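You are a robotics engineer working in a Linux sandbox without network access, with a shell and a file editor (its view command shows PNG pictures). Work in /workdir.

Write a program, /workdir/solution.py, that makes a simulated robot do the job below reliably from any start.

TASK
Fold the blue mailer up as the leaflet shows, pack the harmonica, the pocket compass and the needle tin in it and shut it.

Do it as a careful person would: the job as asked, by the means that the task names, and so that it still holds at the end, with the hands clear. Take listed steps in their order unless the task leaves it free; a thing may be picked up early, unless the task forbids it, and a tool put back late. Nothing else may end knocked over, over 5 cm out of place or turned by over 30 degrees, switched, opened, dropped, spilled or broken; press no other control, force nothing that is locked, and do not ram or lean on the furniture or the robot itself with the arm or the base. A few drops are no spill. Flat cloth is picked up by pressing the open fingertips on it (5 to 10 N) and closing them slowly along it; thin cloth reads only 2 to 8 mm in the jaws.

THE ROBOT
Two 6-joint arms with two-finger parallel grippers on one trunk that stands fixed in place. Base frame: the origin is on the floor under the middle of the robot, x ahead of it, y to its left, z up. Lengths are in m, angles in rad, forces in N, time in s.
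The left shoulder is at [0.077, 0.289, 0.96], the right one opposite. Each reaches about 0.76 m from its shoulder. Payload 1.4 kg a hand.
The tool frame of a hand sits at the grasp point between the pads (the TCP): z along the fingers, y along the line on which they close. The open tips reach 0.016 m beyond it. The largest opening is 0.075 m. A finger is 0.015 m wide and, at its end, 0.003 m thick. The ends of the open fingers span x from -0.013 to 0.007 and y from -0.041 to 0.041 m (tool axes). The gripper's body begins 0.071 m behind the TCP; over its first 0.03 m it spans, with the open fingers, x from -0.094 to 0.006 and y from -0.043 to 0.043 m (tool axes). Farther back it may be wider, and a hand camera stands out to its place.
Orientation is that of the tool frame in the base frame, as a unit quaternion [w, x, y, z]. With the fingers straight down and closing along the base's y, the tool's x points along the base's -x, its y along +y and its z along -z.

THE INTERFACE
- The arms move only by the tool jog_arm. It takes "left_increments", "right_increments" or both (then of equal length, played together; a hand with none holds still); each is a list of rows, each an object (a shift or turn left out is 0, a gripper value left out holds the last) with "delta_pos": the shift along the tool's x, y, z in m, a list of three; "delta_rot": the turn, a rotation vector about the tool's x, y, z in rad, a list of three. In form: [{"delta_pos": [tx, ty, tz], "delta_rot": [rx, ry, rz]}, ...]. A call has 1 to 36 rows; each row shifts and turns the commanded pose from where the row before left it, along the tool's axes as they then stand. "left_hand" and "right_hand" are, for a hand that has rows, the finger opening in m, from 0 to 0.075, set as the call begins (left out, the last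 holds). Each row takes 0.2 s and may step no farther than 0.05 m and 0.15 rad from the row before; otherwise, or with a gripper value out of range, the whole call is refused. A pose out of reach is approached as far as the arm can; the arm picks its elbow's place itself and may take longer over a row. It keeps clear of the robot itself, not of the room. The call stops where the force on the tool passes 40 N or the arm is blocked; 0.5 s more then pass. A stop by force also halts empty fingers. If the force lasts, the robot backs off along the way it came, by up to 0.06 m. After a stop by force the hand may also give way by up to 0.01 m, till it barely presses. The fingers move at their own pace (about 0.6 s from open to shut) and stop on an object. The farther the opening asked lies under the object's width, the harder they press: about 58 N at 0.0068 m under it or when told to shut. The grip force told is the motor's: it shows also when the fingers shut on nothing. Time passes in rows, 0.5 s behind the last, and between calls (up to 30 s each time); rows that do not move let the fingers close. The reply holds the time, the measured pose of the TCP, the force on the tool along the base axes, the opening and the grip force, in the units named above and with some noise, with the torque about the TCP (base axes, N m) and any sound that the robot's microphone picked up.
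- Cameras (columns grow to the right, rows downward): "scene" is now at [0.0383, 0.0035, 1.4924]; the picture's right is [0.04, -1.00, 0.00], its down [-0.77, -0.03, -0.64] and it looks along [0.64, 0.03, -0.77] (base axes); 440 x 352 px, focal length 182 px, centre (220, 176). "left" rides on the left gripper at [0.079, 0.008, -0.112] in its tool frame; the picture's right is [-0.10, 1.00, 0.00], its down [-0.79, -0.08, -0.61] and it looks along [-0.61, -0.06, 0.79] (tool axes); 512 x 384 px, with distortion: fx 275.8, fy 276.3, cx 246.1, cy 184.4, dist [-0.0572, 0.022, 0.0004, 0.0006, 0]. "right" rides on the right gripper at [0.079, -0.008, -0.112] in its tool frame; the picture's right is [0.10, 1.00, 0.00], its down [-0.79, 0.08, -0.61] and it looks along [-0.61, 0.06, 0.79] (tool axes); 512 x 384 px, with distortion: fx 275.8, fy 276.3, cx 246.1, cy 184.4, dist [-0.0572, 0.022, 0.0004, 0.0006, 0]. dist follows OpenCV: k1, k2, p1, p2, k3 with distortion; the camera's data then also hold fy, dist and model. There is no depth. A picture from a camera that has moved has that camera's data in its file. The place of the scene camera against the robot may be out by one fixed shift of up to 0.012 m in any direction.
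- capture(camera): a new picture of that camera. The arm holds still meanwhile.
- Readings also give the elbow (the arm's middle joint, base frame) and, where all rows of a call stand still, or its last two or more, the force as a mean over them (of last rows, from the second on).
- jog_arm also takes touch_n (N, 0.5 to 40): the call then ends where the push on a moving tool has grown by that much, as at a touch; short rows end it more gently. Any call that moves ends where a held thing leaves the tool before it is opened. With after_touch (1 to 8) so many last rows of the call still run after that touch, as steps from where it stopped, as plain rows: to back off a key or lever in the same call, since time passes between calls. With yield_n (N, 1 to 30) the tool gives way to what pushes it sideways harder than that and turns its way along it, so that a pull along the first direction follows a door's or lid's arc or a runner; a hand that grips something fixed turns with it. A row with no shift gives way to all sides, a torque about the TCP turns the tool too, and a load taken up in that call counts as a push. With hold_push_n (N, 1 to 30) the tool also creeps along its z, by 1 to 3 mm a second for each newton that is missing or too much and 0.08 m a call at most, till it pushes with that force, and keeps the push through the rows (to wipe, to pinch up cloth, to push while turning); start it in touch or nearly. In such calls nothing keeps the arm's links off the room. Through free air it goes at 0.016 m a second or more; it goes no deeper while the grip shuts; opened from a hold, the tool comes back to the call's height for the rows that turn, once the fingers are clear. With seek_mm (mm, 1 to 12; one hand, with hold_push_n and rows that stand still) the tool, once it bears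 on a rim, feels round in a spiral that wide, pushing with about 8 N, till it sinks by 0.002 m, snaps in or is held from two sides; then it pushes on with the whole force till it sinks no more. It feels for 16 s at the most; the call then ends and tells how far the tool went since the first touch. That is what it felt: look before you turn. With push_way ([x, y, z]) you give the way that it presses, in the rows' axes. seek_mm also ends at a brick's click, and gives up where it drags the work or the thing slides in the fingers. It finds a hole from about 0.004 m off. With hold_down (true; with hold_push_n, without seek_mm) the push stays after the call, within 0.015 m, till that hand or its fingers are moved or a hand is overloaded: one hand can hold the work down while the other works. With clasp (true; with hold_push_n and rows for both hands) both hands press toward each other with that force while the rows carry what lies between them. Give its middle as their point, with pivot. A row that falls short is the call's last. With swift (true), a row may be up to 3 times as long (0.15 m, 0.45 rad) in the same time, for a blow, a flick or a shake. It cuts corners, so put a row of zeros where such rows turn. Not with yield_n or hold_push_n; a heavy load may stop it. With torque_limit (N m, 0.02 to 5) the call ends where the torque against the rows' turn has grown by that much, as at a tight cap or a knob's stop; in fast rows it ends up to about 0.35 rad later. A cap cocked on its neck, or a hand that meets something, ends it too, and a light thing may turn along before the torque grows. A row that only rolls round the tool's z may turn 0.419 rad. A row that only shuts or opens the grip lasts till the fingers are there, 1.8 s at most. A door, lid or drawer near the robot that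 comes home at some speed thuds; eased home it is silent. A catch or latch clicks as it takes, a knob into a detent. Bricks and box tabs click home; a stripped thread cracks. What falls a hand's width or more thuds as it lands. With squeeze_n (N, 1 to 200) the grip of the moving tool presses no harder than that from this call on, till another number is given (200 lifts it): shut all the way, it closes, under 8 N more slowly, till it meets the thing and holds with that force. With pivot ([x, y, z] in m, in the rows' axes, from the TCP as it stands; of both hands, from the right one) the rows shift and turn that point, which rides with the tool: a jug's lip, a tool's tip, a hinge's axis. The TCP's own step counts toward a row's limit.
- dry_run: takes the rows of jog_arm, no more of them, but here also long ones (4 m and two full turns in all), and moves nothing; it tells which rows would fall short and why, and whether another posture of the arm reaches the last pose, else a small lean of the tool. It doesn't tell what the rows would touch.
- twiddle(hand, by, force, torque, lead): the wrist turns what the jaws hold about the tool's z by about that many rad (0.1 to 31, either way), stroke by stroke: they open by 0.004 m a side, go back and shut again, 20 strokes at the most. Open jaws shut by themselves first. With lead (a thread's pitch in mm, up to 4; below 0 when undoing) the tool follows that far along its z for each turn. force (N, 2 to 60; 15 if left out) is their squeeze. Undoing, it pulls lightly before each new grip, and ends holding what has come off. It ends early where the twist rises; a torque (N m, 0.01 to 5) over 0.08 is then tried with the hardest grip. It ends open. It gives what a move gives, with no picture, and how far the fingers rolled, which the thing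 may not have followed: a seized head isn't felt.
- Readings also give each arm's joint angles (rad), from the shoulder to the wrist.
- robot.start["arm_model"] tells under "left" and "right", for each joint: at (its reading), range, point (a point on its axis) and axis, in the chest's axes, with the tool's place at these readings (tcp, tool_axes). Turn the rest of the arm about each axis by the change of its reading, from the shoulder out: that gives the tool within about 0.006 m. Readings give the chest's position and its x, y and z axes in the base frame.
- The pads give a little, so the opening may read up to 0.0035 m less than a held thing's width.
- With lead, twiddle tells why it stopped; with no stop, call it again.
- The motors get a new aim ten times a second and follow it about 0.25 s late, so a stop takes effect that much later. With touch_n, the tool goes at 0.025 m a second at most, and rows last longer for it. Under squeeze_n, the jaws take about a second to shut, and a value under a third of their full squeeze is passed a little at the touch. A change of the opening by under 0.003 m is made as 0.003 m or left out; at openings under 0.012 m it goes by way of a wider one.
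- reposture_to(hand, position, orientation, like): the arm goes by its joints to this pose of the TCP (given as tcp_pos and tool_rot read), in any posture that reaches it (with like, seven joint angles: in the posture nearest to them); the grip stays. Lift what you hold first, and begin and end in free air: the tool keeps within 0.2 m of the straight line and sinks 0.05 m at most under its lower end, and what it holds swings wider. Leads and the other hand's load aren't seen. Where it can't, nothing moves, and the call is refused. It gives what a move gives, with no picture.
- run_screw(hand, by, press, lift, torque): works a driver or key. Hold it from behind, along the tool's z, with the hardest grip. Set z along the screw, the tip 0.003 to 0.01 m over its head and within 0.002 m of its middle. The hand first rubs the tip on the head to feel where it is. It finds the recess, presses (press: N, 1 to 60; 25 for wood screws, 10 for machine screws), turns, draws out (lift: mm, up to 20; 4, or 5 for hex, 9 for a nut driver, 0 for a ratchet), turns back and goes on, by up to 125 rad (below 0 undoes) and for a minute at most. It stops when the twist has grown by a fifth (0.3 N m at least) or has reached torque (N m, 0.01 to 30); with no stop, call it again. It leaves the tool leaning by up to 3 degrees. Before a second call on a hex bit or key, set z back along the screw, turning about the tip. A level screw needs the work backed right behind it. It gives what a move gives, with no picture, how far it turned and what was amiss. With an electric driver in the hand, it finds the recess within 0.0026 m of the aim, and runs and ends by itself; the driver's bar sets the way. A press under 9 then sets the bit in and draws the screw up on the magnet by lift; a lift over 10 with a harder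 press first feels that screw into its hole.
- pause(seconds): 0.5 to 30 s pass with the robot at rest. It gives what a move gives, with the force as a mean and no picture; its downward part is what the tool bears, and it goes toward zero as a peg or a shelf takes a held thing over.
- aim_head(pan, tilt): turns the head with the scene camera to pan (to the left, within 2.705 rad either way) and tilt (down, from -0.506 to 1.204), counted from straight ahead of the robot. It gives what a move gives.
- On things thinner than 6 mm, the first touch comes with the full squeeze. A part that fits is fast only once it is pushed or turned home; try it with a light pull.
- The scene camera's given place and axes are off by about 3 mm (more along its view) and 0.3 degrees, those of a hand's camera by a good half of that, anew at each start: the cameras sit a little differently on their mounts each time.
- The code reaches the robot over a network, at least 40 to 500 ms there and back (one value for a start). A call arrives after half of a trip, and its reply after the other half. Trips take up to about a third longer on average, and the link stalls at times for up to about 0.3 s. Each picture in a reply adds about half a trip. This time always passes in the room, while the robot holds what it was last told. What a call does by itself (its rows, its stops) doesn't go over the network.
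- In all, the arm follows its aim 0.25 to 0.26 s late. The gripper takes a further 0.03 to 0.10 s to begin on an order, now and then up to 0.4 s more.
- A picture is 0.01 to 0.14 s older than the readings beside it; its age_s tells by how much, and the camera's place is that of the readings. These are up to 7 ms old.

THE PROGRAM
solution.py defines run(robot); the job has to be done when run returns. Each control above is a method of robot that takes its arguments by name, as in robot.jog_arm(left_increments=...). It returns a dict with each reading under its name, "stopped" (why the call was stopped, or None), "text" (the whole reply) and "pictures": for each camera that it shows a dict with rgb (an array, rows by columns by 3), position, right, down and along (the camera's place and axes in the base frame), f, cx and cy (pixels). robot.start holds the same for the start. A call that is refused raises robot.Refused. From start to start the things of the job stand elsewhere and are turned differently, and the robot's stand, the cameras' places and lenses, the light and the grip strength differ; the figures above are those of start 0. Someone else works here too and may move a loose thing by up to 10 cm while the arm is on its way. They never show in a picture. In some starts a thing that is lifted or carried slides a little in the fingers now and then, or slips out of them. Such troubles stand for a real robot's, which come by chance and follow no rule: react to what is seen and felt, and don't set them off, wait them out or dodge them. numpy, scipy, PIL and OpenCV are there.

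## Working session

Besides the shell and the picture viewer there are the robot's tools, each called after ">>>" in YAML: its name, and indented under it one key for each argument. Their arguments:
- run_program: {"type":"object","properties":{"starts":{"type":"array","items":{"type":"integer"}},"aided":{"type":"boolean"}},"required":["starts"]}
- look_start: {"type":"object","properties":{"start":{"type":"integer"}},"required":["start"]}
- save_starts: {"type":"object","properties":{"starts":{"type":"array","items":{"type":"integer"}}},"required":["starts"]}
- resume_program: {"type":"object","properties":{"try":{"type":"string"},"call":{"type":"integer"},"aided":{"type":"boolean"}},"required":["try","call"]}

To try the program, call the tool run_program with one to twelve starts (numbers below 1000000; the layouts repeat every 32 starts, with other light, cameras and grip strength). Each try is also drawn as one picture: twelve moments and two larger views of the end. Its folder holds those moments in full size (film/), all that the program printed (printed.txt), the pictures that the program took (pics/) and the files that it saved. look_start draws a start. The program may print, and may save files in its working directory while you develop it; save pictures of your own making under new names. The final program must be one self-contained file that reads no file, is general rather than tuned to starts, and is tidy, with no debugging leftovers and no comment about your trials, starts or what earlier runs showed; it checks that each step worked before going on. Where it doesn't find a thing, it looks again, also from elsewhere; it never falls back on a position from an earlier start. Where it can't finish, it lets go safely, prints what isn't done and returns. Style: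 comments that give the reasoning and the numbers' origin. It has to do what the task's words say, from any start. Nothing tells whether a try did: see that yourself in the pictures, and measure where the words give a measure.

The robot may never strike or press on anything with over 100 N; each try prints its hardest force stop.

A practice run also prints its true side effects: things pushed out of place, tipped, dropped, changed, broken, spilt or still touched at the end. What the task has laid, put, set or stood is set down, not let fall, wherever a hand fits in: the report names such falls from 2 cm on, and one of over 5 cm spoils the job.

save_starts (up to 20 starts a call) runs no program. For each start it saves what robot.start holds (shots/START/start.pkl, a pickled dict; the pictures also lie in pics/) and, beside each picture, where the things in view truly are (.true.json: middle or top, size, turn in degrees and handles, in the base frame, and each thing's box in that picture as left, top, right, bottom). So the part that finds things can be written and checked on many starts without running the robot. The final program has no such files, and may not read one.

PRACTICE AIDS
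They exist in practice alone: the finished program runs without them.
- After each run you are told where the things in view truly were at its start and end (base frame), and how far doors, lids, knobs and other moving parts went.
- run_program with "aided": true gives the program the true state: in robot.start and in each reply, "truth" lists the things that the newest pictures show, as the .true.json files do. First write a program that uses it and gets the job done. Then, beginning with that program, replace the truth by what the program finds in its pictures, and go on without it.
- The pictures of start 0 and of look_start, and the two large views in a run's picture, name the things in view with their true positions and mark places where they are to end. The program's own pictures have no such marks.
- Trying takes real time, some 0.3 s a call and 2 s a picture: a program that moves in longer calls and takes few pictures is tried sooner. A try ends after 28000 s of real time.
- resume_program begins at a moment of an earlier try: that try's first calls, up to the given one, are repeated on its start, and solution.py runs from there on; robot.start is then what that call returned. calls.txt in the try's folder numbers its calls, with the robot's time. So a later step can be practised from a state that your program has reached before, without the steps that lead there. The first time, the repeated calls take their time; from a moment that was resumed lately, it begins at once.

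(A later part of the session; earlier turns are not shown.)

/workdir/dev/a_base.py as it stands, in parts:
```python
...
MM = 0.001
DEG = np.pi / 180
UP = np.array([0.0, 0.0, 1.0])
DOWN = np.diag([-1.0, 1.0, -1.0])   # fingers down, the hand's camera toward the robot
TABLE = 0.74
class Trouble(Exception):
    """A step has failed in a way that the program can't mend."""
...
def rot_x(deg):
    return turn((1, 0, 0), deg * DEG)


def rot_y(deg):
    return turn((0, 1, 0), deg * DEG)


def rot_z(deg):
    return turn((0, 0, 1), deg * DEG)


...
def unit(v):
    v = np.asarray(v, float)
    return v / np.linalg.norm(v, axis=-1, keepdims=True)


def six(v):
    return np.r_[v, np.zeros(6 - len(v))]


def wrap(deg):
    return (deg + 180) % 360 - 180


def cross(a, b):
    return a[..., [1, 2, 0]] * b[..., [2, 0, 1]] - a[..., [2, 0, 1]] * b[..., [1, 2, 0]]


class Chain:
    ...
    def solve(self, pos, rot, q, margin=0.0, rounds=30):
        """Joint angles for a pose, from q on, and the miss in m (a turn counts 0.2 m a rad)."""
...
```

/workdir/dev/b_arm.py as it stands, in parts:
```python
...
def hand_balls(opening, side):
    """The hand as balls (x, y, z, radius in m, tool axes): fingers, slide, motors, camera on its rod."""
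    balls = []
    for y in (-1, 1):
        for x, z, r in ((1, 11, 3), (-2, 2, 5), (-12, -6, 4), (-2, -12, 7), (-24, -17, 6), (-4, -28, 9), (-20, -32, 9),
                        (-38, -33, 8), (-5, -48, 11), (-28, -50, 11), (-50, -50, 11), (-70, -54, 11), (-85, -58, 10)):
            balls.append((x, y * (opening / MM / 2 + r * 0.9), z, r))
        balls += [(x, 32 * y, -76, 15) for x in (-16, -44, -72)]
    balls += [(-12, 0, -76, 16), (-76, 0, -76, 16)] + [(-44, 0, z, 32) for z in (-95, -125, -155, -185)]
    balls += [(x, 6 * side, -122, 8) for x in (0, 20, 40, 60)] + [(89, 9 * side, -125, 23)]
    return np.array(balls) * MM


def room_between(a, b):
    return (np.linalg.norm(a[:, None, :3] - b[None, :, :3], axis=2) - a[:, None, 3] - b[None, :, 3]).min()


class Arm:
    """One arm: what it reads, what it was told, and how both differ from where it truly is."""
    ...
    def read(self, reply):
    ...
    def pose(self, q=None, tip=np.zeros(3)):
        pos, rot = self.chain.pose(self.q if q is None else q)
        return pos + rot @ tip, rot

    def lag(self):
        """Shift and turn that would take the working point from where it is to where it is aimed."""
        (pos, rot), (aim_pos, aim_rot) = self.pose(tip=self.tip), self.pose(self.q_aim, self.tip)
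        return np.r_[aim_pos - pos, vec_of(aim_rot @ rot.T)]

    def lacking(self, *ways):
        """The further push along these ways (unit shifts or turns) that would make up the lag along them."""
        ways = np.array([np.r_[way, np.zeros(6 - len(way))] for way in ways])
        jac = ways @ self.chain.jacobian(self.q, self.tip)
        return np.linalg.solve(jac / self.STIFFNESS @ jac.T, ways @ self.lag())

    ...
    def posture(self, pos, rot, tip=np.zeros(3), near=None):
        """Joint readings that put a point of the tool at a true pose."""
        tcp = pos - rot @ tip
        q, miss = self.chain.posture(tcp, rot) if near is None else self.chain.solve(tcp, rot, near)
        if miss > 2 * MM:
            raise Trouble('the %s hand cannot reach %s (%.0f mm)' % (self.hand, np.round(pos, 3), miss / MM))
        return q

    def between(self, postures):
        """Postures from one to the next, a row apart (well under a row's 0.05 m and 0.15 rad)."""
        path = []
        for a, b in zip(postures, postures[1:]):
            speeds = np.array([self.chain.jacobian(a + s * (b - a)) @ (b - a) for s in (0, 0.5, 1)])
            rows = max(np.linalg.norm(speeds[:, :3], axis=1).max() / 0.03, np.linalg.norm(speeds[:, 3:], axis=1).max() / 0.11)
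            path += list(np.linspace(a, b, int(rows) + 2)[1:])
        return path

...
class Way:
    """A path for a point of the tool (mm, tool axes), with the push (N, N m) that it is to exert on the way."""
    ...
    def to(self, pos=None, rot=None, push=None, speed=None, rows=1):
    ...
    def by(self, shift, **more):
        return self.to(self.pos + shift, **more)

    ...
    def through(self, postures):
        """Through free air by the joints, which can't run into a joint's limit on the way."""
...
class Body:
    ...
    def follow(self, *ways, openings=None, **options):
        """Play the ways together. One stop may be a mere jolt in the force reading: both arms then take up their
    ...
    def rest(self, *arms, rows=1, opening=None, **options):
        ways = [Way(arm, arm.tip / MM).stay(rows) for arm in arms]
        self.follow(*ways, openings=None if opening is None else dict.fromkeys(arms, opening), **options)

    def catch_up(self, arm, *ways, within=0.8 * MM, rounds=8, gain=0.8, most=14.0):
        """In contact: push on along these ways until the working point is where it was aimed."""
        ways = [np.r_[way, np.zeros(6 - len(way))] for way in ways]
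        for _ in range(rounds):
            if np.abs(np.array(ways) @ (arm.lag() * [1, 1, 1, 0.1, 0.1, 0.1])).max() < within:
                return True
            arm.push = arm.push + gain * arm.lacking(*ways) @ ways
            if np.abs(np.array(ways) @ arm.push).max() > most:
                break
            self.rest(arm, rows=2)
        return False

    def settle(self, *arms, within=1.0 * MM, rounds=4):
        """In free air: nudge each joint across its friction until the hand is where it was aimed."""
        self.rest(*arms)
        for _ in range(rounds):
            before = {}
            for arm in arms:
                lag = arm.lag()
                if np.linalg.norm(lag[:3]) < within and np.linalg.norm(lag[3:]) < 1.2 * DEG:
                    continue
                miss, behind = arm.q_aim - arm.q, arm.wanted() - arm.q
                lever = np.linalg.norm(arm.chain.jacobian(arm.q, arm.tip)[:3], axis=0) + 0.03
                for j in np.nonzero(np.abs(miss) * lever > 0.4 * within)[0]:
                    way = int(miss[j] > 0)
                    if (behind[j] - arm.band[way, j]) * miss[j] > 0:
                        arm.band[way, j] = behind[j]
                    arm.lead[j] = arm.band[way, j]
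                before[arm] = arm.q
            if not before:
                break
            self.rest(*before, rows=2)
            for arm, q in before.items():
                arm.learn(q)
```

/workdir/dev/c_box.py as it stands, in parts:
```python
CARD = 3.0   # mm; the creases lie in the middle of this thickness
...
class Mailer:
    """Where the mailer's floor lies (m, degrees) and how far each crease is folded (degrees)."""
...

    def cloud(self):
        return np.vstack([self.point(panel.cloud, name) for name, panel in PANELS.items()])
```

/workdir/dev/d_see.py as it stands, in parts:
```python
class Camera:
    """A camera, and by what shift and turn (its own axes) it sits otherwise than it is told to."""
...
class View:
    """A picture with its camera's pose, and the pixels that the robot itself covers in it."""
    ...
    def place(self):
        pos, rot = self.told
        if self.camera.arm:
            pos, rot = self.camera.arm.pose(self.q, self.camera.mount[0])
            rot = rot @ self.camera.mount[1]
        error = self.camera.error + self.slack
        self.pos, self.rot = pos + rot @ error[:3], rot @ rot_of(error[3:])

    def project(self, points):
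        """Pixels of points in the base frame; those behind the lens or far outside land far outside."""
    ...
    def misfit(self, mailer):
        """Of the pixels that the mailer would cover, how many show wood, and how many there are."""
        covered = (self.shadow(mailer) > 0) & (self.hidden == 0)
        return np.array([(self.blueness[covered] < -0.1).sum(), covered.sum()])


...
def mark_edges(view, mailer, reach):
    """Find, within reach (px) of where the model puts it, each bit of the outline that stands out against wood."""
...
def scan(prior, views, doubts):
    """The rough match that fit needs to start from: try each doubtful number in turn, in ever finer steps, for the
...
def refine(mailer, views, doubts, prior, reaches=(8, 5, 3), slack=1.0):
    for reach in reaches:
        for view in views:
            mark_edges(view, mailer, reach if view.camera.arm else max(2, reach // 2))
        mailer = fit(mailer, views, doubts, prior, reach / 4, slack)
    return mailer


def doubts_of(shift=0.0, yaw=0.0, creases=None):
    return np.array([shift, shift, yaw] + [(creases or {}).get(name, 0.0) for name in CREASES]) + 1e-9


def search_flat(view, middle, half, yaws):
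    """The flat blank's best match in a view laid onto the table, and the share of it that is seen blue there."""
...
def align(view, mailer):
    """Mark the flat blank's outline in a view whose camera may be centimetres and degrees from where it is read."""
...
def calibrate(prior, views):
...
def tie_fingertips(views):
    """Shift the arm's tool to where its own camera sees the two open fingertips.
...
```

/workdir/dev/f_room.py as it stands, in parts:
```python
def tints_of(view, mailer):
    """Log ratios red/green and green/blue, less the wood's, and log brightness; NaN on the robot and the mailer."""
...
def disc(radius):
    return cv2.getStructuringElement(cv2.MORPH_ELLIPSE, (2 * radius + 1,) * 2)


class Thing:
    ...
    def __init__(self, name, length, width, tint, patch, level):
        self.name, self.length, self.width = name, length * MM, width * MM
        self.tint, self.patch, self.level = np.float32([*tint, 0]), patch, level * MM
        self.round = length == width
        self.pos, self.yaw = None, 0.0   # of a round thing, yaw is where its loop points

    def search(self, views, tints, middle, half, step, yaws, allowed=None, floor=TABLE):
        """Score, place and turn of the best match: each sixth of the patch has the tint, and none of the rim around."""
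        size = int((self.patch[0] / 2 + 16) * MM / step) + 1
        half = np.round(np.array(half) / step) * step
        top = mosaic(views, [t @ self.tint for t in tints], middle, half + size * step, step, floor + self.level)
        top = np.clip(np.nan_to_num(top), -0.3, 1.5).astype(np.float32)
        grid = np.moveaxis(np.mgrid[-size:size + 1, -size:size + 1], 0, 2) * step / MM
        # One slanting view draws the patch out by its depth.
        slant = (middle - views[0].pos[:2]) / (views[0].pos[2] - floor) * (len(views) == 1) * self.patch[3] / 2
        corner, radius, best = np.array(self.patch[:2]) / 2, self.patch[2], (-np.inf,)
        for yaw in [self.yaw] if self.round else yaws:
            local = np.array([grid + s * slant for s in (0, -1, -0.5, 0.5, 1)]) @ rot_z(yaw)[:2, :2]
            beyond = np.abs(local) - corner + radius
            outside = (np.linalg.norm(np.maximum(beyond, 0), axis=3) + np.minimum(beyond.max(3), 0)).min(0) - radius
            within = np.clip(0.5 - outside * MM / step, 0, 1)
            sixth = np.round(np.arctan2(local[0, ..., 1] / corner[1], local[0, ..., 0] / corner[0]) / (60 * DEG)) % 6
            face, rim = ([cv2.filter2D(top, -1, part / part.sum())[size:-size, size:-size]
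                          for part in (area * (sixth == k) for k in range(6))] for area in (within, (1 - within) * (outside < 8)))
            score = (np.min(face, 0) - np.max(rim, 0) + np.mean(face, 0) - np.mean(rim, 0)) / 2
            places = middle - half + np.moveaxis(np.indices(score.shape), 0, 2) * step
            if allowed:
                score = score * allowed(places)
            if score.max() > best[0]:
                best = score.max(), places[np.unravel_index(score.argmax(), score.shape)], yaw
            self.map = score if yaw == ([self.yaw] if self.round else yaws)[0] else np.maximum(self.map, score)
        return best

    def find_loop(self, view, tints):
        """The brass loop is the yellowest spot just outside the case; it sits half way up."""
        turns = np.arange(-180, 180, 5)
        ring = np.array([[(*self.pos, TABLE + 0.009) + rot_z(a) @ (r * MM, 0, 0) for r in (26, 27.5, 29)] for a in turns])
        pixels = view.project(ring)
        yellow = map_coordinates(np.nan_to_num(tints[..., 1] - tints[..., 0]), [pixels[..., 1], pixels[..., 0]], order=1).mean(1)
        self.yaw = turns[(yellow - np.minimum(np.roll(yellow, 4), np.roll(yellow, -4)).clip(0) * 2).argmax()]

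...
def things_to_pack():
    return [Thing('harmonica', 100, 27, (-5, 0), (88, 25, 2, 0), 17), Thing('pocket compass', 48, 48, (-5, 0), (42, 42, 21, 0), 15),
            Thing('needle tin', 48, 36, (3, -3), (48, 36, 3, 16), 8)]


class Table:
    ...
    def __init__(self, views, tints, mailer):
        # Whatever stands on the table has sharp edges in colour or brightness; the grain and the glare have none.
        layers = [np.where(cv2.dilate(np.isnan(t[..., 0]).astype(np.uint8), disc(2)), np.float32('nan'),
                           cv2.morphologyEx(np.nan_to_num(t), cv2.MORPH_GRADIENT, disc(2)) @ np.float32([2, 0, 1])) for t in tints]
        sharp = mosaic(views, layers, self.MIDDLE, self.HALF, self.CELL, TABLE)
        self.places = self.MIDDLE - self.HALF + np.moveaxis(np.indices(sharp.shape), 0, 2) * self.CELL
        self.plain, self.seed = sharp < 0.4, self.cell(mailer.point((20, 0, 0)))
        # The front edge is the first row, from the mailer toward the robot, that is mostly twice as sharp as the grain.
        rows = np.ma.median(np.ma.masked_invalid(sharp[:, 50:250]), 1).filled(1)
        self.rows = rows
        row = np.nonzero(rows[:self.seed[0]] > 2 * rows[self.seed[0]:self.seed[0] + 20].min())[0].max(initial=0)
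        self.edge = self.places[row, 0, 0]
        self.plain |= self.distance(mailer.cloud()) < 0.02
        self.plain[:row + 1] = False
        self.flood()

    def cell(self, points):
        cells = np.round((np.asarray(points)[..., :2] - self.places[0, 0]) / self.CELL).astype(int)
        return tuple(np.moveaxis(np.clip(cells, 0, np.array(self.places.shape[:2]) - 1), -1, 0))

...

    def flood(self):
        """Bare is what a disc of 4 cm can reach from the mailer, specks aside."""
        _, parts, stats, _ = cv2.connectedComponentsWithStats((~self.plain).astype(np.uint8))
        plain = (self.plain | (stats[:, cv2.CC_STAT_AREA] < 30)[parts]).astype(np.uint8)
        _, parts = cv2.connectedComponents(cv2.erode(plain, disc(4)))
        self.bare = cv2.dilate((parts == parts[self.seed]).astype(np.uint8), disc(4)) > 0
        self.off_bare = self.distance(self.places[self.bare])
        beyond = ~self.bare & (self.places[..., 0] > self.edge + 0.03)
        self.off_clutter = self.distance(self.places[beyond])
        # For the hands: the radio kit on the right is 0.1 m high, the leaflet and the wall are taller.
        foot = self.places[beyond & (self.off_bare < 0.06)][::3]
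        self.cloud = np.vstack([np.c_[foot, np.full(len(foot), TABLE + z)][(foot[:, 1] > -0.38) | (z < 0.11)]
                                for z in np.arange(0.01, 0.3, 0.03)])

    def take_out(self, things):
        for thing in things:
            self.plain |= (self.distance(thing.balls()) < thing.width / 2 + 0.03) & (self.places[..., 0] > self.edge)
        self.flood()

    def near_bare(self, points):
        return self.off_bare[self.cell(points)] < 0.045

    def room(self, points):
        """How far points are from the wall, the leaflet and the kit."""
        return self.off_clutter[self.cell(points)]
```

```bash
cd /workdir && rm dev/m_job.py && mkdir -p old/e && mv dev/e*.py old/e/ && python3 - <<'EOF'
s=open('dev/f_room.py').read()
s=s.replace('''        self.rows = rows
''','').replace('''            self.map = score if yaw == ([self.yaw] if self.round else yaws)[0] else np.maximum(self.map, score)
''','')
s=s.replace('''        self.plain[:row + 1] = False
        self.flood()''','''        self.plain[:row + 1] = False
        self.flood(0.02)''')
s=s.replace('''    def flood(self):
        """Bare is what a disc of 4 cm can reach from the mailer, specks aside."""
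''','''    def flood(self, radius):
        """Bare is what a disc can reach from the mailer, specks aside."""
        size = round(radius / self.CELL)
''').replace("cv2.erode(plain, disc(4))","cv2.erode(plain, disc(size))").replace("cv2.dilate((parts == parts[self.seed]).astype(np.uint8), disc(4)) > 0","cv2.dilate((parts == parts[self.seed]).astype(np.uint8), disc(size + size // 4)) & plain > 0")
s=s.replace('''& (self.places[..., 0] > self.edge)
        self.flood()''','''& (self.places[..., 0] > self.edge)
        self.seed = self.cell((self.edge + 0.15, self.places[self.seed][1]))
        self.flood(0.06)''')
s=s.replace('''    def find_loop(''','''    def cloud(self):
        spots = np.mgrid[-1:1:9j, -1:1:5j].reshape(2, -1).T
        spots = spots[np.linalg.norm(spots, axis=1) <= 1.1] if self.round else spots
        return np.c_[self.pos + spots * (self.length / 2, self.width / 2) @ rot_z(self.yaw)[:2, :2].T, np.full(len(spots), TABLE + 0.014)]

    def find_loop(''')
s=s.replace('''        self.pos, self.yaw = None, 0.0   # of a round thing, yaw is where its loop points
''','''        self.pos, self.yaw = None, 0.0   # on the table; of a round thing, yaw is where its loop points
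''')
open('dev/f_room.py','w').write(s)
s=open('dev/b_arm.py').read()
s=s.replace('''                        (-38, -33, 8), (-5, -48, 11), (-28, -50, 11), (-50, -50, 11), (-70, -54, 11), (-85, -58, 10)):
            balls.append((x, y * (opening / MM / 2 + r * 0.9), z, r))
''','''                        (-38, -33, 8), (-5, -48, 11), (-28, -50, 11), (-50, -50, 11), (-70, -54, 11), (-85, -58, 10)):
            balls.append((x, y * (opening / MM / 2 + r * 0.9), z, r))
        balls.append((-4, y * (opening / MM / 2 + 19), -59, 9))
''')
a=s.index("    def catch_up(");b=s.index("    def settle(")
s=s[:a]+s[b:]
open('dev/b_arm.py','w').write(s)
EOF
cat > dev/m_work.py <<'EOF'


TIP = (0, 0, 14)   # between the fingers' ends (mm, tool axes)
FLEX = 0.2 * MM    # how far the fingertips give per newton without the joints' readings showing it


class Finger:
    """A point of a hand (mm, tool axes) that pushes card along stations: (point, orientation, push, ways of yielding).
    It keeps the further push that was needed along each of these ways, up to the most given for it."""

    def __init__(self, arm, tip, most):
        self.arm, self.tip, self.most = arm, tip, np.array(most, float)
        self.extra = np.zeros(len(most))

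    def way(self, stations=()):
        way = Way(self.arm, self.tip)
        for point, rot, push, ways in stations:
            push = six(push) + self.extra @ [six(w) for w in ways]
            way.to(point + FLEX * push[:3], rot, push=push)
        return way

    def make_up(self, ways):
        self.extra = np.clip(self.extra + 0.8 * self.arm.lacking(*ways), -self.most, self.most)


class Worker:
    """The robot at the table: what it knows of the scene, how it looks, and how it gets about."""

    def __init__(self, robot):
        self.robot = robot
        self.body = Body(robot)
        self.left, self.right = self.arms = self.body.arms
        self.eyes = {arm: Camera(robot.start, arm.hand, arm) for arm in self.arms}
        self.eyes[None] = Camera(robot.start, 'scene')
        self.box = self.table = None
        self.things = things_to_pack()
        self.fast = set()   # creases that the folded sides hold

    # ---- getting about

    def obstacles(self, but=None, lowest=0.0):
        clouds = [np.zeros((1, 3))] + [thing.cloud() for thing in self.things if thing.pos is not None and thing is not but]
        clouds += [self.table.cloud] if self.table else []
        clouds = np.vstack(clouds + ([self.box.cloud()] if self.box else []))
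        return cKDTree(clouds[(clouds[:, 2] > TABLE + lowest) | (clouds[:, 2] == 0)])

    @staticmethod
    def gaps(tree, balls):
        return tree.query(balls[..., :3], distance_upper_bound=0.09)[0] - balls[..., 3]

    def travel(self, arm, pos, rot, tip=(0, 0, 0), opening=None):
        """Take a hand through free air to a pose. Where the direct way passes close by something, try detours
        that back out from the start and come in to the goal from above, from the side or from the robot."""
        tree, other, way = self.obstacles(), self.body.other(arm).balls(), Way(arm, tip)
        goal = arm.posture(pos, rot, way.tip)
        widest = max(arm.gap, opening or 0)

        def judge(postures):
            balls = np.array([arm.balls(q, widest) for q in [way.q] + arm.between([way.q, *postures])])
            gaps = np.minimum(self.gaps(tree, balls), balls[..., 2] - balls[..., 3] - TABLE + 0.008)
            gaps = np.minimum(gaps.min(1), [room_between(b, other) - 0.008 for b in balls])
            # 30 mm are wanted, as the hand trails its aim; near the ends, only as much as can be won there.
            rows = np.arange(len(gaps))
            wanted = np.minimum(0.03, np.minimum(gaps[0] + 0.008 * rows, gaps[-1] + 0.008 * rows[::-1]))
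            return (wanted - gaps).max() + 1e-4 * len(gaps), (gaps - np.minimum(0.004, wanted - 0.004)).min(), postures

        def detour(q):
            at, axes = arm.pose(q)
            shift = unit(random.random(4) ** 2 @ [-axes[:, 2], UP, (0, arm.side, 0), (-1, 0, 0)]) * random.uniform(0.03, 0.15)
            return arm.chain.solve(at + shift, axes, q, 0.05, rounds=6)[0]

        best, random = judge([goal]), np.random.default_rng(0)
        for attempt in range(80):
            if best[0] < 0.007 + 2e-4 * attempt:
                break
            vias = [detour(q) for q in (way.q, goal) if random.random() < 0.8]
            best = min(best, judge(vias + [goal]), key=lambda judged: judged[0])
        if best[0] > 0.022: print('   travel', arm.hand, attempt, best[:2], caller())
        if best[1] < 0:
            raise Trouble('the %s hand finds no free way' % arm.hand)
        self.body.follow(way.through(best[2]), openings=None if opening is None else {arm: opening})

    def aside(self, *arms):
        """Out of the head's view of the table's middle, with the hand's camera turned to it."""
        for arm in arms:
            pos = np.array([0.30, 0.33 * arm.side, 0.97])
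            if np.linalg.norm(arm.pose(arm.q_aim)[0] - pos) > 0.005:
                self.travel(arm, pos, rot_z(-20 * arm.side) @ DOWN)

    def steer(self, tracks, chunk=2, astray=np.inf):
        """Take fingers along their stations together, making up for their lag after every few."""
        for first in range(0, len(next(iter(tracks.values()))), chunk):
            self.body.follow(*(finger.way(stations[first:first + chunk]) for finger, stations in tracks.items()))
            WATCH(self, tracks, first)
            for finger, stations in tracks.items():
                if np.linalg.norm(finger.arm.lag()[:3]) > astray:
                    return False
                finger.make_up(stations[first:first + chunk][-1][3])
        return True

    def ease(self, arm):
        """Stop pushing, where the hand now is."""
        self.body.follow(Way(arm, arm.tip / MM).by(-arm.lag()[:3], push=np.zeros(6), rows=2))

    def let_go(self, arm, opening=0.03, back=0.06):
        self.ease(arm)
        self.body.rest(arm, rows=2, opening=opening, squeeze_n=200)
        way = Way(arm)
        self.body.follow(way.by(-back * way.rot[:, 2], speed=0.015))

    def hand(self, arm, lean=0.0, pitch=0.0):
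        """A hand's orientation, square to the mailer: its wrist leans to its own side and pitches toward the robot."""
        return rot_z((self.box.yaw + 45) % 90 - 45) @ rot_x(-lean * arm.side) @ rot_y(-pitch) @ DOWN

    @staticmethod
    def bearing(arm, point):
        """Direction (degrees) and distance of a point from the arm's foot."""
        away = point[:2] - arm.chain.point[0, :2]
        return np.arctan2(away[1], away[0]) / DEG, np.linalg.norm(away)

    def outreach(self, arm, point):
        """Fingers down with the camera toward the arm's foot, pitched as far as the reach needs."""
        yaw, distance = self.bearing(arm, point)
        return rot_z(yaw) @ rot_y(-np.interp(distance, (0.40, 0.63, 0.72), (5, 42, 60))) @ DOWN

    # ---- looking

    def look(self, arm=None):
        camera = self.eyes[arm]
        return View(camera, self.robot.capture(camera=camera.name)['pictures'][camera.name], self.arms)

    def look_from(self, arm, pos, rot):
        self.travel(arm, np.array(pos), rot, opening=0.075)
        self.body.settle(arm, within=3 * MM, rounds=1)
        return self.look(arm)

    def look_over(self, arm):
        """Three views from high up that together show this hand's half of the table."""
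        return [self.look_from(arm, (x, y * arm.side, z), rot_z(yaw * arm.side) @ rot_y(-pitch) @ DOWN)
                for x, y, z, yaw, pitch in ((0.27, 0.30, 1.0, 12, -8), (0.42, 0.22, 1.0, -10, 12), (0.38, 0.32, 0.98, 18, 3))]

    def survey(self):
        """Find the flat blank, and use its known outline to calibrate the arms and the cameras."""
        self.aside(*self.arms)
        self.robot.aim_head(pan=0.0, tilt=1.05)
        views, high = [self.look()], []
        box, share = search_flat(views[0], (0.43, 0.0), 0.3, np.arange(-180, 180, 4))
        if share < 0.6:
            raise Trouble('no flat blue blank in sight')
        self.box = box = refine(box, views, doubts_of(0.02, 5), box, (8, 6, 4), slack=0)
        middle = box.point((45, 0, 0))
        for arm in self.arms:
            for x, y, z, yaw, pitch, lean in [(0.32, 0.14, 0.93, -35, 0, 0), (0.26, 0.05, 0.88, -15, 10, 0), (0.30, 0.0, 0.90, 0, 20, 25),
                                              (0.42, 0.16, 0.90, -80, 10, 0), (0.46, 0.14, 0.90, -100, 0, -15), (0.40, 0.14, 0.84, -90, 45, 0),
                                              (0.36, 0.20, 0.84, -60, 25, 0), (0.36, 0.0, 0.84, 0, 10, 45), (0.30, -0.05, 0.95, 20, 10, 30)]:
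                rot = rot_x(-lean * arm.side) @ rot_z(yaw * arm.side) @ rot_y(-pitch) @ DOWN
                pos = np.array([x + (middle[0] - 0.47) / 2, y * arm.side + middle[1] / 2, z])
                if arm.reaches(pos, rot):
                    views.append(self.look_from(arm, pos, rot))
                    align(views[-1], box)
            high += self.look_over(arm)
            self.aside(arm)
        box = calibrate(box, views)
        for view in high:
            view.place()
            mark_edges(view, box, 6)
        self.box = calibrate(box, views + high)
        misses = np.concatenate([view.miss for view in views[1:]])
        print('   calibration: median miss %.2f px, %d marks' % (np.median(np.abs(misses)), len(misses)))
        if np.median(np.abs(misses)) > 0.8:
            raise Trouble('the pictures of the blank do not agree')
        for arm in self.arms:
            tie_fingertips([view for view in views if view.camera.arm is arm])
        for view in views + high:
            view.place()
        return views[1:] + high

    def measure(self, *arms, loose=(), shift=5 * MM):
        """Fit the mailer anew to pictures by these hands (None: the head). Loose creases may be far from where
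        they are expected; if much wood is seen where the mailer should be, search farther."""
        views, prior = [self.look(arm) for arm in arms], self.box
        creases = {name: 24 if name in loose else 0.7 if name in self.fast or abs(fold) < 4 else 5 for name, fold in prior.folds.items()}
        doubts = doubts_of(shift, shift / (2.5 * MM), creases)
        self.box = refine(scan(prior, views, doubts), views, doubts, prior)
        wood, covered = sum(view.misfit(self.box) for view in views)
        MEASURED(self, views, prior, doubts, wood / max(covered, 1))
        if wood > 0.1 * covered and shift < 0.05:
            self.box = prior
            self.measure(*dict.fromkeys((*arms, None)), loose=loose, shift=0.05)
EOF
cat > dev/n_pack.py <<'EOF'


GRASP = (-1, 0, 10)    # the point of the pads that holds a thing (mm, tool axes) ...
GRASP_HEIGHT = 0.010   # ... this far above its underside, which leaves the fingertips 4 mm over the table


class Packer(Worker):
    """Finds, picks up and sets down the three things."""

    def find_things(self, things, views, tints):
        for thing in things:
            others = [other.pos for other in self.things if other.pos is not None and other is not thing]

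            def allowed(places):
                return self.table.near_bare(places) & np.all([np.linalg.norm(places - p, axis=2) > 0.025 for p in others], 0)

            score, pos, yaw = thing.search(views, tints, np.array([0.5, 0.0]), (0.33, 0.69), 3 * MM, np.arange(-90, 90, 10), allowed)
            print('   found', thing.name, '%.2f' % score, pos * 1e3, yaw)
            thing.pos, thing.yaw = (pos, yaw) if score > 0.3 else (None, 0.0)

    def search_table(self, things):
        """Look the whole table over again for things that are not where they were."""
        self.aside(*self.arms)
        views = []
        for arm in self.arms:
            views += self.look_over(arm)
            self.aside(arm)
        self.find_things(things, views, [tints_of(view, self.box) for view in views])

    def spot(self, arm, thing):
        """Look for the thing within 12 cm of where it was, then place it to a millimetre."""
        views = [self.look(arm)]
        tints = [tints_of(views[0], self.box)]
        _, pos, yaw = thing.search(views, tints, thing.pos, 0.12, 3 * MM, np.arange(-90, 90, 7.5), self.table.near_bare)
        score, pos, yaw = thing.search(views, tints, pos, 0.006, MM, yaw + np.arange(-9, 10, 1.5))
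        SPOTTED(self, thing, views[0], score, pos, yaw)
        if score < 0.35:
            return False
        thing.pos, thing.yaw = pos, yaw
        if thing.round:
            thing.find_loop(views[0], tints[0])
        return True

    def fits(self, arm, pos, rot, opening, tree):
        """Whether the open hand can come down on a place, and lift off from it."""
        at = np.r_[pos, TABLE + GRASP_HEIGHT]
        postures = [arm.reaches(p, rot, GRASP) for p in (at, at + 0.04 * UP, at - 0.085 * rot[:, 2])]
        return all(postures) and self.gaps(tree, np.array([arm.balls(q[0], opening) for q in postures])).min() > 0.004

    @staticmethod
    def opening_for(thing):
        return min(0.075, thing.width + 0.024)

    def grips(self, thing, tilts):
        """The ways to take a thing, best first: hand, the hand's turn on the table, and its pitch and lean."""
        tree, found = self.obstacles(thing, lowest=0.008), []
        for arm in self.arms:
            bearing, distance = self.bearing(arm, thing.pos)
            for yaw in bearing + np.arange(-90, 91, 15) if thing.round else thing.yaw + np.array([0, 180]):
                cost = abs(wrap(yaw - bearing)) / 90 + 6 * distance
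                if thing.round:   # keep the loop from under the fingers, and at best toward the robot
                    loop = abs(wrap(thing.yaw - yaw))
                    cost += 3 * (abs(loop - 90) < 35) + 0.5 * (loop < 35)
                found += [(cost + 0.4 * rank, arm, yaw, tilt) for rank, tilt in enumerate(tilts)]
        for _, arm, yaw, (pitch, lean) in sorted(found, key=lambda grip: grip[0]):
            tilt = rot_x(lean) @ rot_y(-pitch) @ DOWN
            if self.fits(arm, thing.pos, rot_z(yaw) @ tilt, self.opening_for(thing), tree):
                yield arm, yaw, tilt

    def pick(self, thing, tilts):
        """Take a thing and lift it by 3 cm. Returns the hand, its turn and its tilt, or None where no such grip fits."""
        body, hovering = self.body, None
        for _ in range(8):
            if thing.pos is None:
                self.search_table([thing])
                hovering = None
                continue
            grip = next(self.grips(thing, tilts), None)
            if grip is None:
                return None
            arm, yaw, tilt = grip
            rot, at = rot_z(yaw) @ tilt, np.r_[thing.pos, TABLE + GRASP_HEIGHT]
            hover = at - 0.085 * rot[:, 2]
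            if hovering is not arm or np.linalg.norm(arm.pose(arm.q_aim, arm.tip)[0] - hover) > 0.02:
                self.aside(body.other(arm))
                self.travel(arm, hover, rot, GRASP, self.opening_for(thing))
                body.settle(arm, within=2 * MM, rounds=2)
                hovering = arm
                if not self.spot(arm, thing):
                    thing.pos = None
                continue
            hovering = None
            body.follow(Way(arm, GRASP).to(hover, rot).to(at - 0.025 * rot[:, 2], speed=0.015))
            body.settle(arm, within=1.5 * MM)
            body.follow(Way(arm, GRASP).to(at, speed=0.006))
            body.settle(arm, within=1.5 * MM, rounds=2)
            if arm.lag()[2] > -0.006:   # else a finger has come down on the thing
                body.rest(arm, rows=5, opening=0, squeeze_n=25)
                body.follow(Way(arm, GRASP).by(0.03 * UP * self.holds(arm, thing), speed=0.008))
            print('   pick', thing.name, arm.hand, 'gap %.1f' % (arm.gap * 1e3))
            if self.holds(arm, thing):
                arm.load = np.c_[(thing.cloud()[::2] - 0.005 * UP - at) @ rot + np.array(GRASP) * MM, np.full(len(thing.cloud()[::2]), 0.008)]
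                thing.pos, thing.yaw = None, thing.yaw - yaw
                return grip
            self.let_go(arm, self.opening_for(thing))
        raise Trouble('the %s could not be picked up' % thing.name)

    @staticmethod
    def holds(arm, thing):
        return -0.004 < arm.gap - thing.width < 0.007

    def offset(self, arm, thing):
        """How far ahead of the pads' middle the held thing sits, as seen over bare wood."""
        self.body.settle(arm, within=3 * MM, rounds=1)
        view, (pos, rot) = self.look(arm), arm.pose(tip=np.array(GRASP) * MM)
        ahead = cross(rot[:, 1], UP)
        yaw = np.arctan2(ahead[1], ahead[0]) / DEG
        score, seen, _ = thing.search([view], [tints_of(view, Mailer(-9, 0, 0))], pos[:2], 0.02, MM, [yaw], floor=pos[2] - GRASP_HEIGHT)
        print('   in hand %.2f' % score, (seen - pos[:2]) @ rot_z(yaw)[:2, :2] * 1e3)
        return (seen - pos[:2]) @ unit(ahead[:2]) if score > 0.35 else 0.0

    def set_down(self, arm, thing, at, rot, opening):
        """Lower the held thing the last bit and open the fingers; False where it has left them before."""
        body = self.body
        body.follow(Way(arm, GRASP).to(at + 0.008 * UP, rot, speed=0.008))
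        body.settle(arm, within=1.5 * MM, rounds=2)
        body.follow(Way(arm, GRASP).to(at, speed=0.004))
        held, arm.load = self.holds(arm, thing), Arm.load
        body.rest(arm, rows=3, opening=opening, squeeze_n=200)
        return held

    def park(self, thing, keep_out):
        """Move a thing to the nearest place that keeps off these points and where the hand can take it again."""
        tilts = [(22, 0), (10, 0), (0, 0), (32, 0), (10, 10), (10, -10), (42, 0), (10, 20), (10, -20)]
        grip = self.pick(thing, tilts)
        if grip is None:
            return self.rake(thing)
        arm, _, tilt = grip
        here, table = arm.pose()[0][:2], self.table
        taken = table.distance(np.vstack([keep_out] + [other.cloud() for other in self.things if other.pos is not None]))
        places, tree, load, arm.load = table.places[::2, ::2].reshape(-1, 2), self.obstacles(lowest=0.008), arm.load, Arm.load
        reach = np.linalg.norm(places - arm.chain.point[0, :2], axis=1)
        places = places[(reach < 0.53) & (reach > 0.25) & (table.room(places) > 0.06) & (taken[table.cell(places)] > thing.width / 2 + 0.015)]
        for pos in places[np.argsort(np.linalg.norm(places - here, axis=1) - 2 * np.minimum(taken[table.cell(places)], 0.06))]:
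            yaw = self.bearing(arm, pos)[0]
            discs = thing.balls(pos, yaw)
            if ((taken[table.cell(discs)] > discs[:, 2] + 0.012) & (discs[:, 0] - discs[:, 2] > table.edge + 0.015)).all() and \
                    all(self.fits(arm, pos, rot_z(yaw) @ t, self.opening_for(thing), tree) for t in (tilt, rot_y(-22) @ DOWN)):
                break
        else:
            pos, yaw = here, grip[1]
        print('   park', thing.name, here * 1e3, pos * 1e3)
        arm.load, rot, at = load, rot_z(yaw) @ tilt, np.r_[pos, TABLE + GRASP_HEIGHT]
        self.travel(arm, at + 0.03 * UP, rot, GRASP)
        held = self.set_down(arm, thing, at, rot, self.opening_for(thing))
        self.body.follow(Way(arm, GRASP).by(-0.085 * rot[:, 2], speed=0.015))
        thing.pos, thing.yaw = pos, thing.yaw + yaw
        if not (held and self.spot(arm, thing)):
            self.search_table([thing])

    def rake(self, thing):
        raise Trouble('the %s is out of reach' % thing.name)

    def in_box(self, arm, thing, u, v, spin):
        """Whether something that isn't blue lies at this place in the mailer."""
        view = self.look(arm)
        spots = np.mgrid[-0.7:0.7:9j, -0.7:0.7:5j].reshape(2, -1).T * (thing.length, thing.width) / MM / 2
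        pixels = view.project(self.box.point(np.c_[spots @ rot_z(spin)[:2, :2].T + (u, v), np.full(len(spots), 19)]))
        blue, hidden = (map_coordinates(image, pixels.T[::-1], order=0) for image in (view.blueness, view.hidden))
        print('   in box', thing.name, (blue[hidden == 0] < 0.1).mean(), (hidden == 0).sum())
        return (blue[hidden == 0] < 0.1).sum() > 0.4 * (hidden == 0).sum()

    def pack(self, thing, u, v, pitch, lean=0.0):
        """Lay a thing at (u, v) on the mailer's floor: lengthwise from front to back, or with a lean across the back."""
        body = self.body
        for _ in range(5):
            grip = self.pick(thing, [(pitch, 0), (pitch - 7, 0), (pitch + 7, 0)])
            if grip is None:
                self.park(thing, self.box.cloud())
                continue
            arm, _, tilt = grip
            ahead = self.offset(arm, thing)
            spin = -90 * arm.side if lean else 0
            box = self.box
            rot = rot_z(box.yaw) @ rot_y(-lean) @ rot_z(spin) @ tilt
            at = box.point((u, v, CARD + 11 + lean / 6)) - ahead * box.way(rot_z(spin)[:, 0])
            self.travel(arm, at + box.way((-0.025, 0, 0.11)), rot, GRASP)
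            body.follow(Way(arm, GRASP).to(at + 0.066 * UP, speed=0.012))
            body.settle(arm, within=1.5 * MM)
            self.set_down(arm, thing, at, rot, thing.width + 0.009)
            body.follow(Way(arm, GRASP).by(box.way((-0.003, 0, 0.03)), speed=0.008).by(box.way((-0.022, 0, 0.08)), speed=0.012))
            self.travel(arm, box.point((-45, v, 135)), self.hand(arm, 0, -5), opening=0.075)
            if self.in_box(arm, thing, u, v, spin):
                return
        raise Trouble('the %s is not in the mailer' % thing.name)
EOF
python3 - <<'EOF'
s=open('/workdir/dev/b_arm.py').read()
s=s.replace('''    def between(self, postures):''','''    def reaches(self, pos, rot, tip=(0, 0, 0)):
        """The posture for a pose in a list, or an empty list where it is out of reach or within 3 degrees of a limit."""
        q, miss = self.chain.posture(pos - rot @ np.array(tip) * MM, rot, margin=3 * DEG)
        return [q] if miss < MM else []

    def between(self, postures):''')
open('/workdir/dev/b_arm.py','w').write(s)
EOF
```

```text
(no output)
```

```bash
cd /workdir && cat old/e/e16.py; cut -c1-220 runs/051*/printed.txt | tail -20; cut -c1-200 runs/050*/printed.txt | tail -22; cut -c1-200 runs/056*/printed.txt | head -30
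```

```text
def main(J):
    L,R=J.arms;B=J.body
    B.follow(Way(R,(2,0,15)).by(-R.lag()[:3]+0.003*UP,push=np.zeros(3),rows=3))
    B.rest(R,rows=2,opening=0.03);w=Way(R);B.follow(w.by(-0.1*w.rot[:,2]),Way(L).by(np.array([0,0.15,0])))
    J.look(None);J.box=tmailer(J.box);stat(J)
    J.pinch_side(R);J.move_to(R,Mailer(0.42,0.0,0));J.press_down(R,12);cheat(J,None);stat(J)
    N=('fw','bw','low','lwt','liw')
    print(J.roll_in(L,watch=watcher(J,L,N,2)))
    cheat(J,L,None);stat(J)
    checkpoint(J,'two')
pocket compass [  13.5 -373.8    8. ] -73.0 0
needle tin [160.8 412.9   8. ] -174.0 0
harmonica gap 26.4 23.0
gap 26.4
harmonica [26.   0.5  8. ] -90.0 0
pocket compass [  13.5 -373.8    8. ] -73.0 0
needle tin [160.8 412.9   8. ] -174.0 0
pocket compass gap 47.0 23.8
gap 47.0
harmonica [26.   0.5  8. ] -90.0 0
pocket compass [-12.6 -22.2   8. ] -46.0 0
needle tin [160.8 412.9   8. ] -174.0 0
needle tin gap 35.2 19.5
gap 35.2
harmonica [24.1 -4.6  8. ] -86.0 0
pocket compass [-12.6 -22.2   8. ] -46.0 0
needle tin [-10.4  23.8  17. ] 181.0 24
   est 424.0 1.0 -1.0 fw=88.9 bw=88.8 tf=16.8 lfe=89.4 lbe=89.4 low=89.6 lwt=80.9 liw=98.4 rfe=89.4 rbe=89.4 row=89.6 rwt=81.4 riw=97.9 
   tru 328 127 -10 fw=89.5 bw=89.1 l=19.6 tf=63.4 lfe=89.5 lbe=89.4 low=89.6 lwt=85.2 liw=94.1 llw=-1.2 rfe=89.4 rbe=89.4 row=89.6 rwt=87.8 riw=91.6 rlw=1.4
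== checkpoint packed call 691 t None
23 fw=85.0 bw=89.3 row=90.4 rwt=61.8 riw=12.6  at [ -4 -51  80] push [ 0.   1.6 -2.1] lag [-1  2  1]
35 fw=85.0 bw=89.3 row=90.3 rwt=96.7 riw=30.1  at [ -5 -41  38] push [ 0.  -0.6 -2.1] lag [0 0 1]
8 fw=85.0 bw=89.3 row=89.8 rwt=74.6 riw=105.6  at [ -8 -83  29] push [  0.   0. -13.] lag [3 1 3]
   >> 757.9 heard: click
True
   est 441.0 48.0 8.0 fw=88.1 bw=89.1 tf=16.8 lfe=84.8 lbe=78.2 rfe=89.4 rbe=89.4 row=89.6 rwt=80.4 riw=98.8 
   tru 440 51 9 fw=88.1 bw=89.1 tf=16.8 lfe=84.8 lbe=78.2 rfe=89.4 rbe=89.4 row=89.6 rwt=80.4 riw=98.8
   est 420.0 0.0 0.0 fw=88.3 bw=89.1 tf=16.8 lfe=84.8 lbe=78.2 rfe=89.5 rbe=89.5 row=89.7 rwt=80.8 riw=99.6 
   tru 422 0 0 fw=88.3 bw=89.1 tf=16.8 lfe=84.8 lbe=78.2 rfe=89.5 rbe=89.5 row=89.7 rwt=80.8 riw=99.6
== checkpoint one call 542 t None
   est 420.0 0.0 0.0 fw=88.5 bw=88.2 tf=16.8 lfe=84.8 lbe=78.2 low=56.3 rfe=89.5 rbe=89.5 row=89.9 rwt=81.1 riw=99.3 
   tru 423 1 -1 fw=88.5 bw=88.2 tf=16.8 lfe=84.8 lbe=78.2 low=56.3 lwt=1.1 liw=1.1 rfe=89.5 rbe=89.5 row=89.9 rwt=81.1 riw=99.3
11 fw=88.5 bw=88.2 low=86.2 lwt=3.4 liw=2.6  at [ -5  96 109] push [0.  0.6 1.3] lag [ 0  1 -1]
23 fw=88.5 bw=88.2 low=90.4 lwt=59.8 liw=12.9  at [-1 50 81] push [-0.  -0.7 -0.8] lag [-4 -2  0]
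35 fw=88.5 bw=88.3 low=90.4 lwt=99.7 liw=22.7  at [ 0 40 39] push [-0.   0.7 -0.1] lag [-5  1 -1]
   >> 861.3 stopped in row 3 (left hand): the held thing left the tool; the commanded pose is now the measured one
8 fw=88.6 bw=88.3 low=89.8 lwt=76.1 liw=104.2  at [-4 84 28] push [  0.   0. -13.] lag [-1 -2  4]
   >> 871.4 heard: click
True
   est 423.0 1.0 -1.0 fw=88.7 bw=88.5 tf=16.8 lfe=89.4 lbe=89.4 low=89.6 lwt=80.8 liw=98.5 rfe=89.8 rbe=89.8 row=90.3 rwt=81.6 riw=98.8 
   tru 424 1 -1 fw=88.7 bw=88.5 tf=16.8 lfe=89.4 lbe=89.4 low=89.6 lwt=80.8 liw=98.5 rfe=89.8 rbe=89.8 row=90.3 rwt=81.6 riw=98.8
== checkpoint two call 615 t None
7 bw=91.2 l=20.0 tf=99.6  at [-22   0 141] push [ 0.7  0.  -3.7] lag [-2  0 -1]
bw=91.2 l=27.9 tf=100.2 | [0.424, -0.002, 0.741] 0.0 0
bw=91.2 l=32.9 tf=104.4 | [0.424, -0.002, 0.741] 0.0 0 [(array([ 27., 103.]), array([-1.2, -0.8])), (array([-34., 121.]), array([ 0.9, -3.2]))]
bw=91.2 l=37.1 tf=111.3 | [0.424, -0.002, 0.741] 0.0 0 [(array([ 24., 101.]), array([-0.7, -0.6])), (array([-35., 113.]), array([ 1.6, -2.9]))]
bw=91.2 l=36.2 tf=120.0 | [0.424, -0.002, 0.741] 0.0 0 [(array([ 24., 101.]), array([-0.6, -0.5])), (array([-37.,  94.]), array([ 2.4, -2.8]))]
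bw=91.2 l=39.2 tf=127.2 | [0.425, -0.005, 0.741] -1.0 0 [(array([ 18., 100.]), array([-2.4, -1.3])), (array([-35.,  90.]), array([ 2.5, -1.1]))]
bw=91.2 l=46.4 tf=129.1 | [0.425, -0.005, 0.741] -1.0 0 [(array([13., 96.]), array([-3. , -2.3])), (array([-37.,  83.]), array([ 2.5, -0.5]))]
bw=91.2 l=53.4 tf=130.4 | [0.425, -0.006, 0.741] -1.0 0 [(array([ 9., 92.]), array([-3.1, -2.9])), (array([-37.,  75.]), array([ 2.4, -0. ]))]
bw=91.2 l=56.9 tf=129.4 | [0.425, -0.006, 0.741] -1.0 0 [(array([ 7., 90.]), array([-3.2, -3.4])), (array([-39.,  71.]), array([1.7, 0.4]))]
== checkpoint in call 868 t None
bw=91.2 l=57.8 tf=106.8 | [0.424, -0.007, 0.741] -1.0 0 [(array([ 6., 89.]), array([-3.2, -3.4])), (array([-79.,  89.]), array([0., 0.]))]
bw=91.2 l=56.7 tf=106.8 | [0.423, -0.016, 0.741] 1.0 0 [(array([-2., 90.]), array([-3.1, -4. ])), (array([-80.,  89.]), array([0., 0.]))]
bw=91.2 l=60.8 tf=106.5 | [0.423, -0.016, 0.741] 1.0 0 [(array([-3., 85.]), array([-1.3, -4.2])), (array([-80.,  89.]), array([0., 0.]))]
bw=91.2 l=67.9 tf=104.7 | [0.423, -0.016, 0.741] 1.0 0 [(array([-5., 80.]), array([-0.1, -4.7])), (array([-80.,  89.]), array([0., 0.]))]
bw=90.9 l=50.0 tf=88.3 | [0.423, -0.016, 0.741] 1.0 0 [(array([ 30., 125.]), array([0., 0.])), (array([-80.,  91.]), array([0., 0.]))]
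   est 424.0 0.0 90.0 fw=89.4 bw=90.9 l=49.9 tf=88.3 lfe=89.5 lbe=89.4 low=89.6 lwt=81.3 liw=98.0 llw=88.6 rfe=89.5 rbe=89.5 row=89.6 rwt=81.7 riw=97.6 rlw=89.3 
   tru 423 -16 91 fw=89.4 bw=90.9 l=49.9 tf=88.3 lfe=89.5 lbe=89.4 low=89.6 lwt=81.3 liw=98.0 llw=88.6 rfe=89.5 rbe=89.5 row=89.6 rwt=81.7 riw=97.6 rlw=89.3
== checkpoint entered call 880 t None
bw=90.6 l=38.9 tf=76.0 | [0.431, 0.026, 0.741] 0.0 0 [(array([ 30., 126.]), array([0., 0.])), (array([-50.,  35.]), array([ 0., -8.]))]
bw=90.6 l=37.7 tf=75.3 | [0.431, 0.026, 0.741] 0.0 0 [(array([ 30., 128.]), array([0., 0.])), (array([-37., 110.]), array([0., 0.]))]
bw=90.5 l=36.3 tf=73.8 | [0.431, 0.026, 0.741] 0.0 0 [(array([ 30., 128.]), array([0., 0.])), (array([-37., 110.]), array([0., 0.]))]
```

```bash
cd /workdir && cat old/e/e15.py old/e/e13.py; cut -c1-220 runs/049*/printed.txt | tail -14;  cut -c1-220 runs/052*/printed.txt | tail -8; tail -5 runs/051*/calls.txt | cut -c1-200; grep -n "squeeze" old/dev3/e1[567].py | cut -c1-200
```

```text
def main(J):
    L,R=J.arms;B=J.body;box=J.box
    def w(t,A=R): J.look(A);print(t,ang(*N).split('|')[0],'at',box.local(A.pose(tip=A.tip)[0]),'F',A.force,'gap %.1f'%(A.gap*1e3))
    N=('fw','bw','row','rwt','riw')
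    w('start')
    B.follow(Way(R,(2,0,15)).to(push=-15*UP,rows=3));w('down 15')
    for s in (10,7,4,2):
        B.rest(R,rows=3,opening=0,squeeze_n=s);w('sq %d'%s)
    B.follow(Way(R,(2,0,15)).by(-R.lag()[:3],push=np.zeros(3),rows=3));w('0')
    B.rest(R,rows=3,opening=0,squeeze_n=200);w('full')
    N=('fw','bw','low','lwt','liw')
    J.look(L);box=J.box=tmailer(J.box)
    tip=(2,0,15);p=box.point((0,83,67));rot=J.hand(L,0,28)
    B.follow(Way(L,tip).to(p+0.02*UP,rot),openings={L:0});B.settle(L)
    B.follow(Way(L,tip).to(p,speed=0.005));w('touch',L)
    for f in (4,8,14):
        B.follow(Way(L,tip).to(push=-f*UP,rows=3));w('press %d'%f,L)
    B.follow(Way(L,tip).to(push=np.zeros(3),rows=3).by(0.05*UP));w('off',L)
    cheat(J,L,None);stat(J)
    checkpoint(J,'two')
def main(J):
    L,R=J.arms;B=J.body;N=('fw','bw','rfe','rbe','row','rwt','riw');box=J.box
    def w(t): J.look(R);print(t,ang(*N));show(R,'   ',box)
    w('start')
    B.follow(Way(R,(2,0,15)).to(push=-15*UP,rows=3));w('down 15')
    B.rest(R,rows=3,opening=0,squeeze_n=15);w('sq 15')
    B.rest(R,rows=3,opening=0,squeeze_n=7);w('sq 7')
    B.follow(Way(R,(2,0,15)).to(push=np.zeros(3),rows=3));w('0')
    B.rest(R,rows=3,opening=0.03,squeeze_n=200);w('open')
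    checkpoint(J,'side')
19 fw=88.3 bw=88.3 low=49.7 lwt=61.5 liw=57.8  at [  3  61 101] push [ 0.  -0.2 -2.4] lag [-8 -2 -8]
23 fw=88.4 bw=88.3 low=49.6 lwt=66.3 liw=52.6  at [ 3 52 93] push [ 0.  -2.3 -7.7] lag [ -8  -3 -14]
27 fw=88.4 bw=88.3 low=48.3 lwt=81.1 liw=36.5  at [ 2 47 81] push [  0.   -2.5 -11.8] lag [ -7  -2 -15]
   >> 960.7 stopped in row 2 (left hand): the arm was blocked; the commanded pose is now the measured one
31 fw=88.5 bw=89.3 low=-0.0 lwt=76.2 liw=98.8  at [-31  70  22] push [  0.    0.7 -12.2] lag [ 26 -27  30]
35 fw=88.5 bw=89.3 low=12.1 lwt=71.1 liw=86.9  at [-10  42  39] push [ 0.   0.8 -3.8] lag [ 5 -1 -1]
39 fw=88.5 bw=89.3 low=11.3 lwt=71.1 liw=89.4  at [-10  43  34] push [ 0.   0.3 -4.8] lag [ 5 -2  0]
12 fw=88.5 bw=89.5 low=17.4 lwt=57.2 liw=69.1  at [ 2 71 41] push [  0.   0. -13.] lag [-7 11 -9]
8 fw=88.5 bw=89.6 low=17.4 lwt=57.2 liw=69.1  at [ 2 71 41] push [  0.   0. -13.] lag [-7 11 -9]
5 fw=88.5 bw=89.7 low=17.4 lwt=57.2 liw=69.1  at [ 2 71 41] push [  0.   0. -13.] lag [-7 11 -9]
False
   est 420.0 0.0 0.0 fw=88.5 bw=89.1 tf=15.5 lfe=89.0 lbe=81.1 low=17.2 lwt=56.9 liw=68.8 rfe=89.8 rbe=89.8 row=90.3 rwt=89.1 riw=91.5 
   tru 421 -9 -1 fw=88.5 bw=89.1 l=-1.5 tf=15.5 lfe=89.0 lbe=81.1 low=17.2 lwt=56.9 liw=68.8 llw=-1.2 rfe=89.8 rbe=89.8 row=90.3 rwt=89.1 riw=91.5
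== checkpoint two call 736 t None
needle tin gap 35.4 19.8
gap 35.2
harmonica [25.9  3.5 11. ] -90.0 0
pocket compass [-16.6 -25.3  11. ] -46.0 0
needle tin [-22.6  31.6  11. ] 181.0 0
   est 424.0 1.0 -1.0 fw=88.9 bw=88.8 tf=16.7 lfe=89.4 lbe=89.4 low=89.6 lwt=80.9 liw=98.4 rfe=89.4 rbe=89.8 row=89.6 rwt=81.4 riw=97.9 
   tru 424 1 -1 fw=89.4 bw=89.1 l=-1.4 tf=15.5 lfe=89.5 lbe=89.4 low=89.6 lwt=80.9 liw=98.4 rfe=89.4 rbe=89.8 row=89.6 rwt=81.4 riw=97.8
== checkpoint packed call 695 t None
687 994.6 s jog_arm
688 997.5 s jog_arm
689 997.7 s capture
690 1001.2 s jog_arm
691 1001.4 s capture
old/dev3/e15.py:8:        B.rest(R,rows=3,opening=0,squeeze_n=s);w('sq %d'%s)
old/dev3/e15.py:10:    B.rest(R,rows=3,opening=0,squeeze_n=200);w('full')
old/dev3/e17.py:5:    B.rest(arm,rows=5,opening=0,squeeze_n=25);print(name,'gap',arm.gap*1e3,arm.grip)
```

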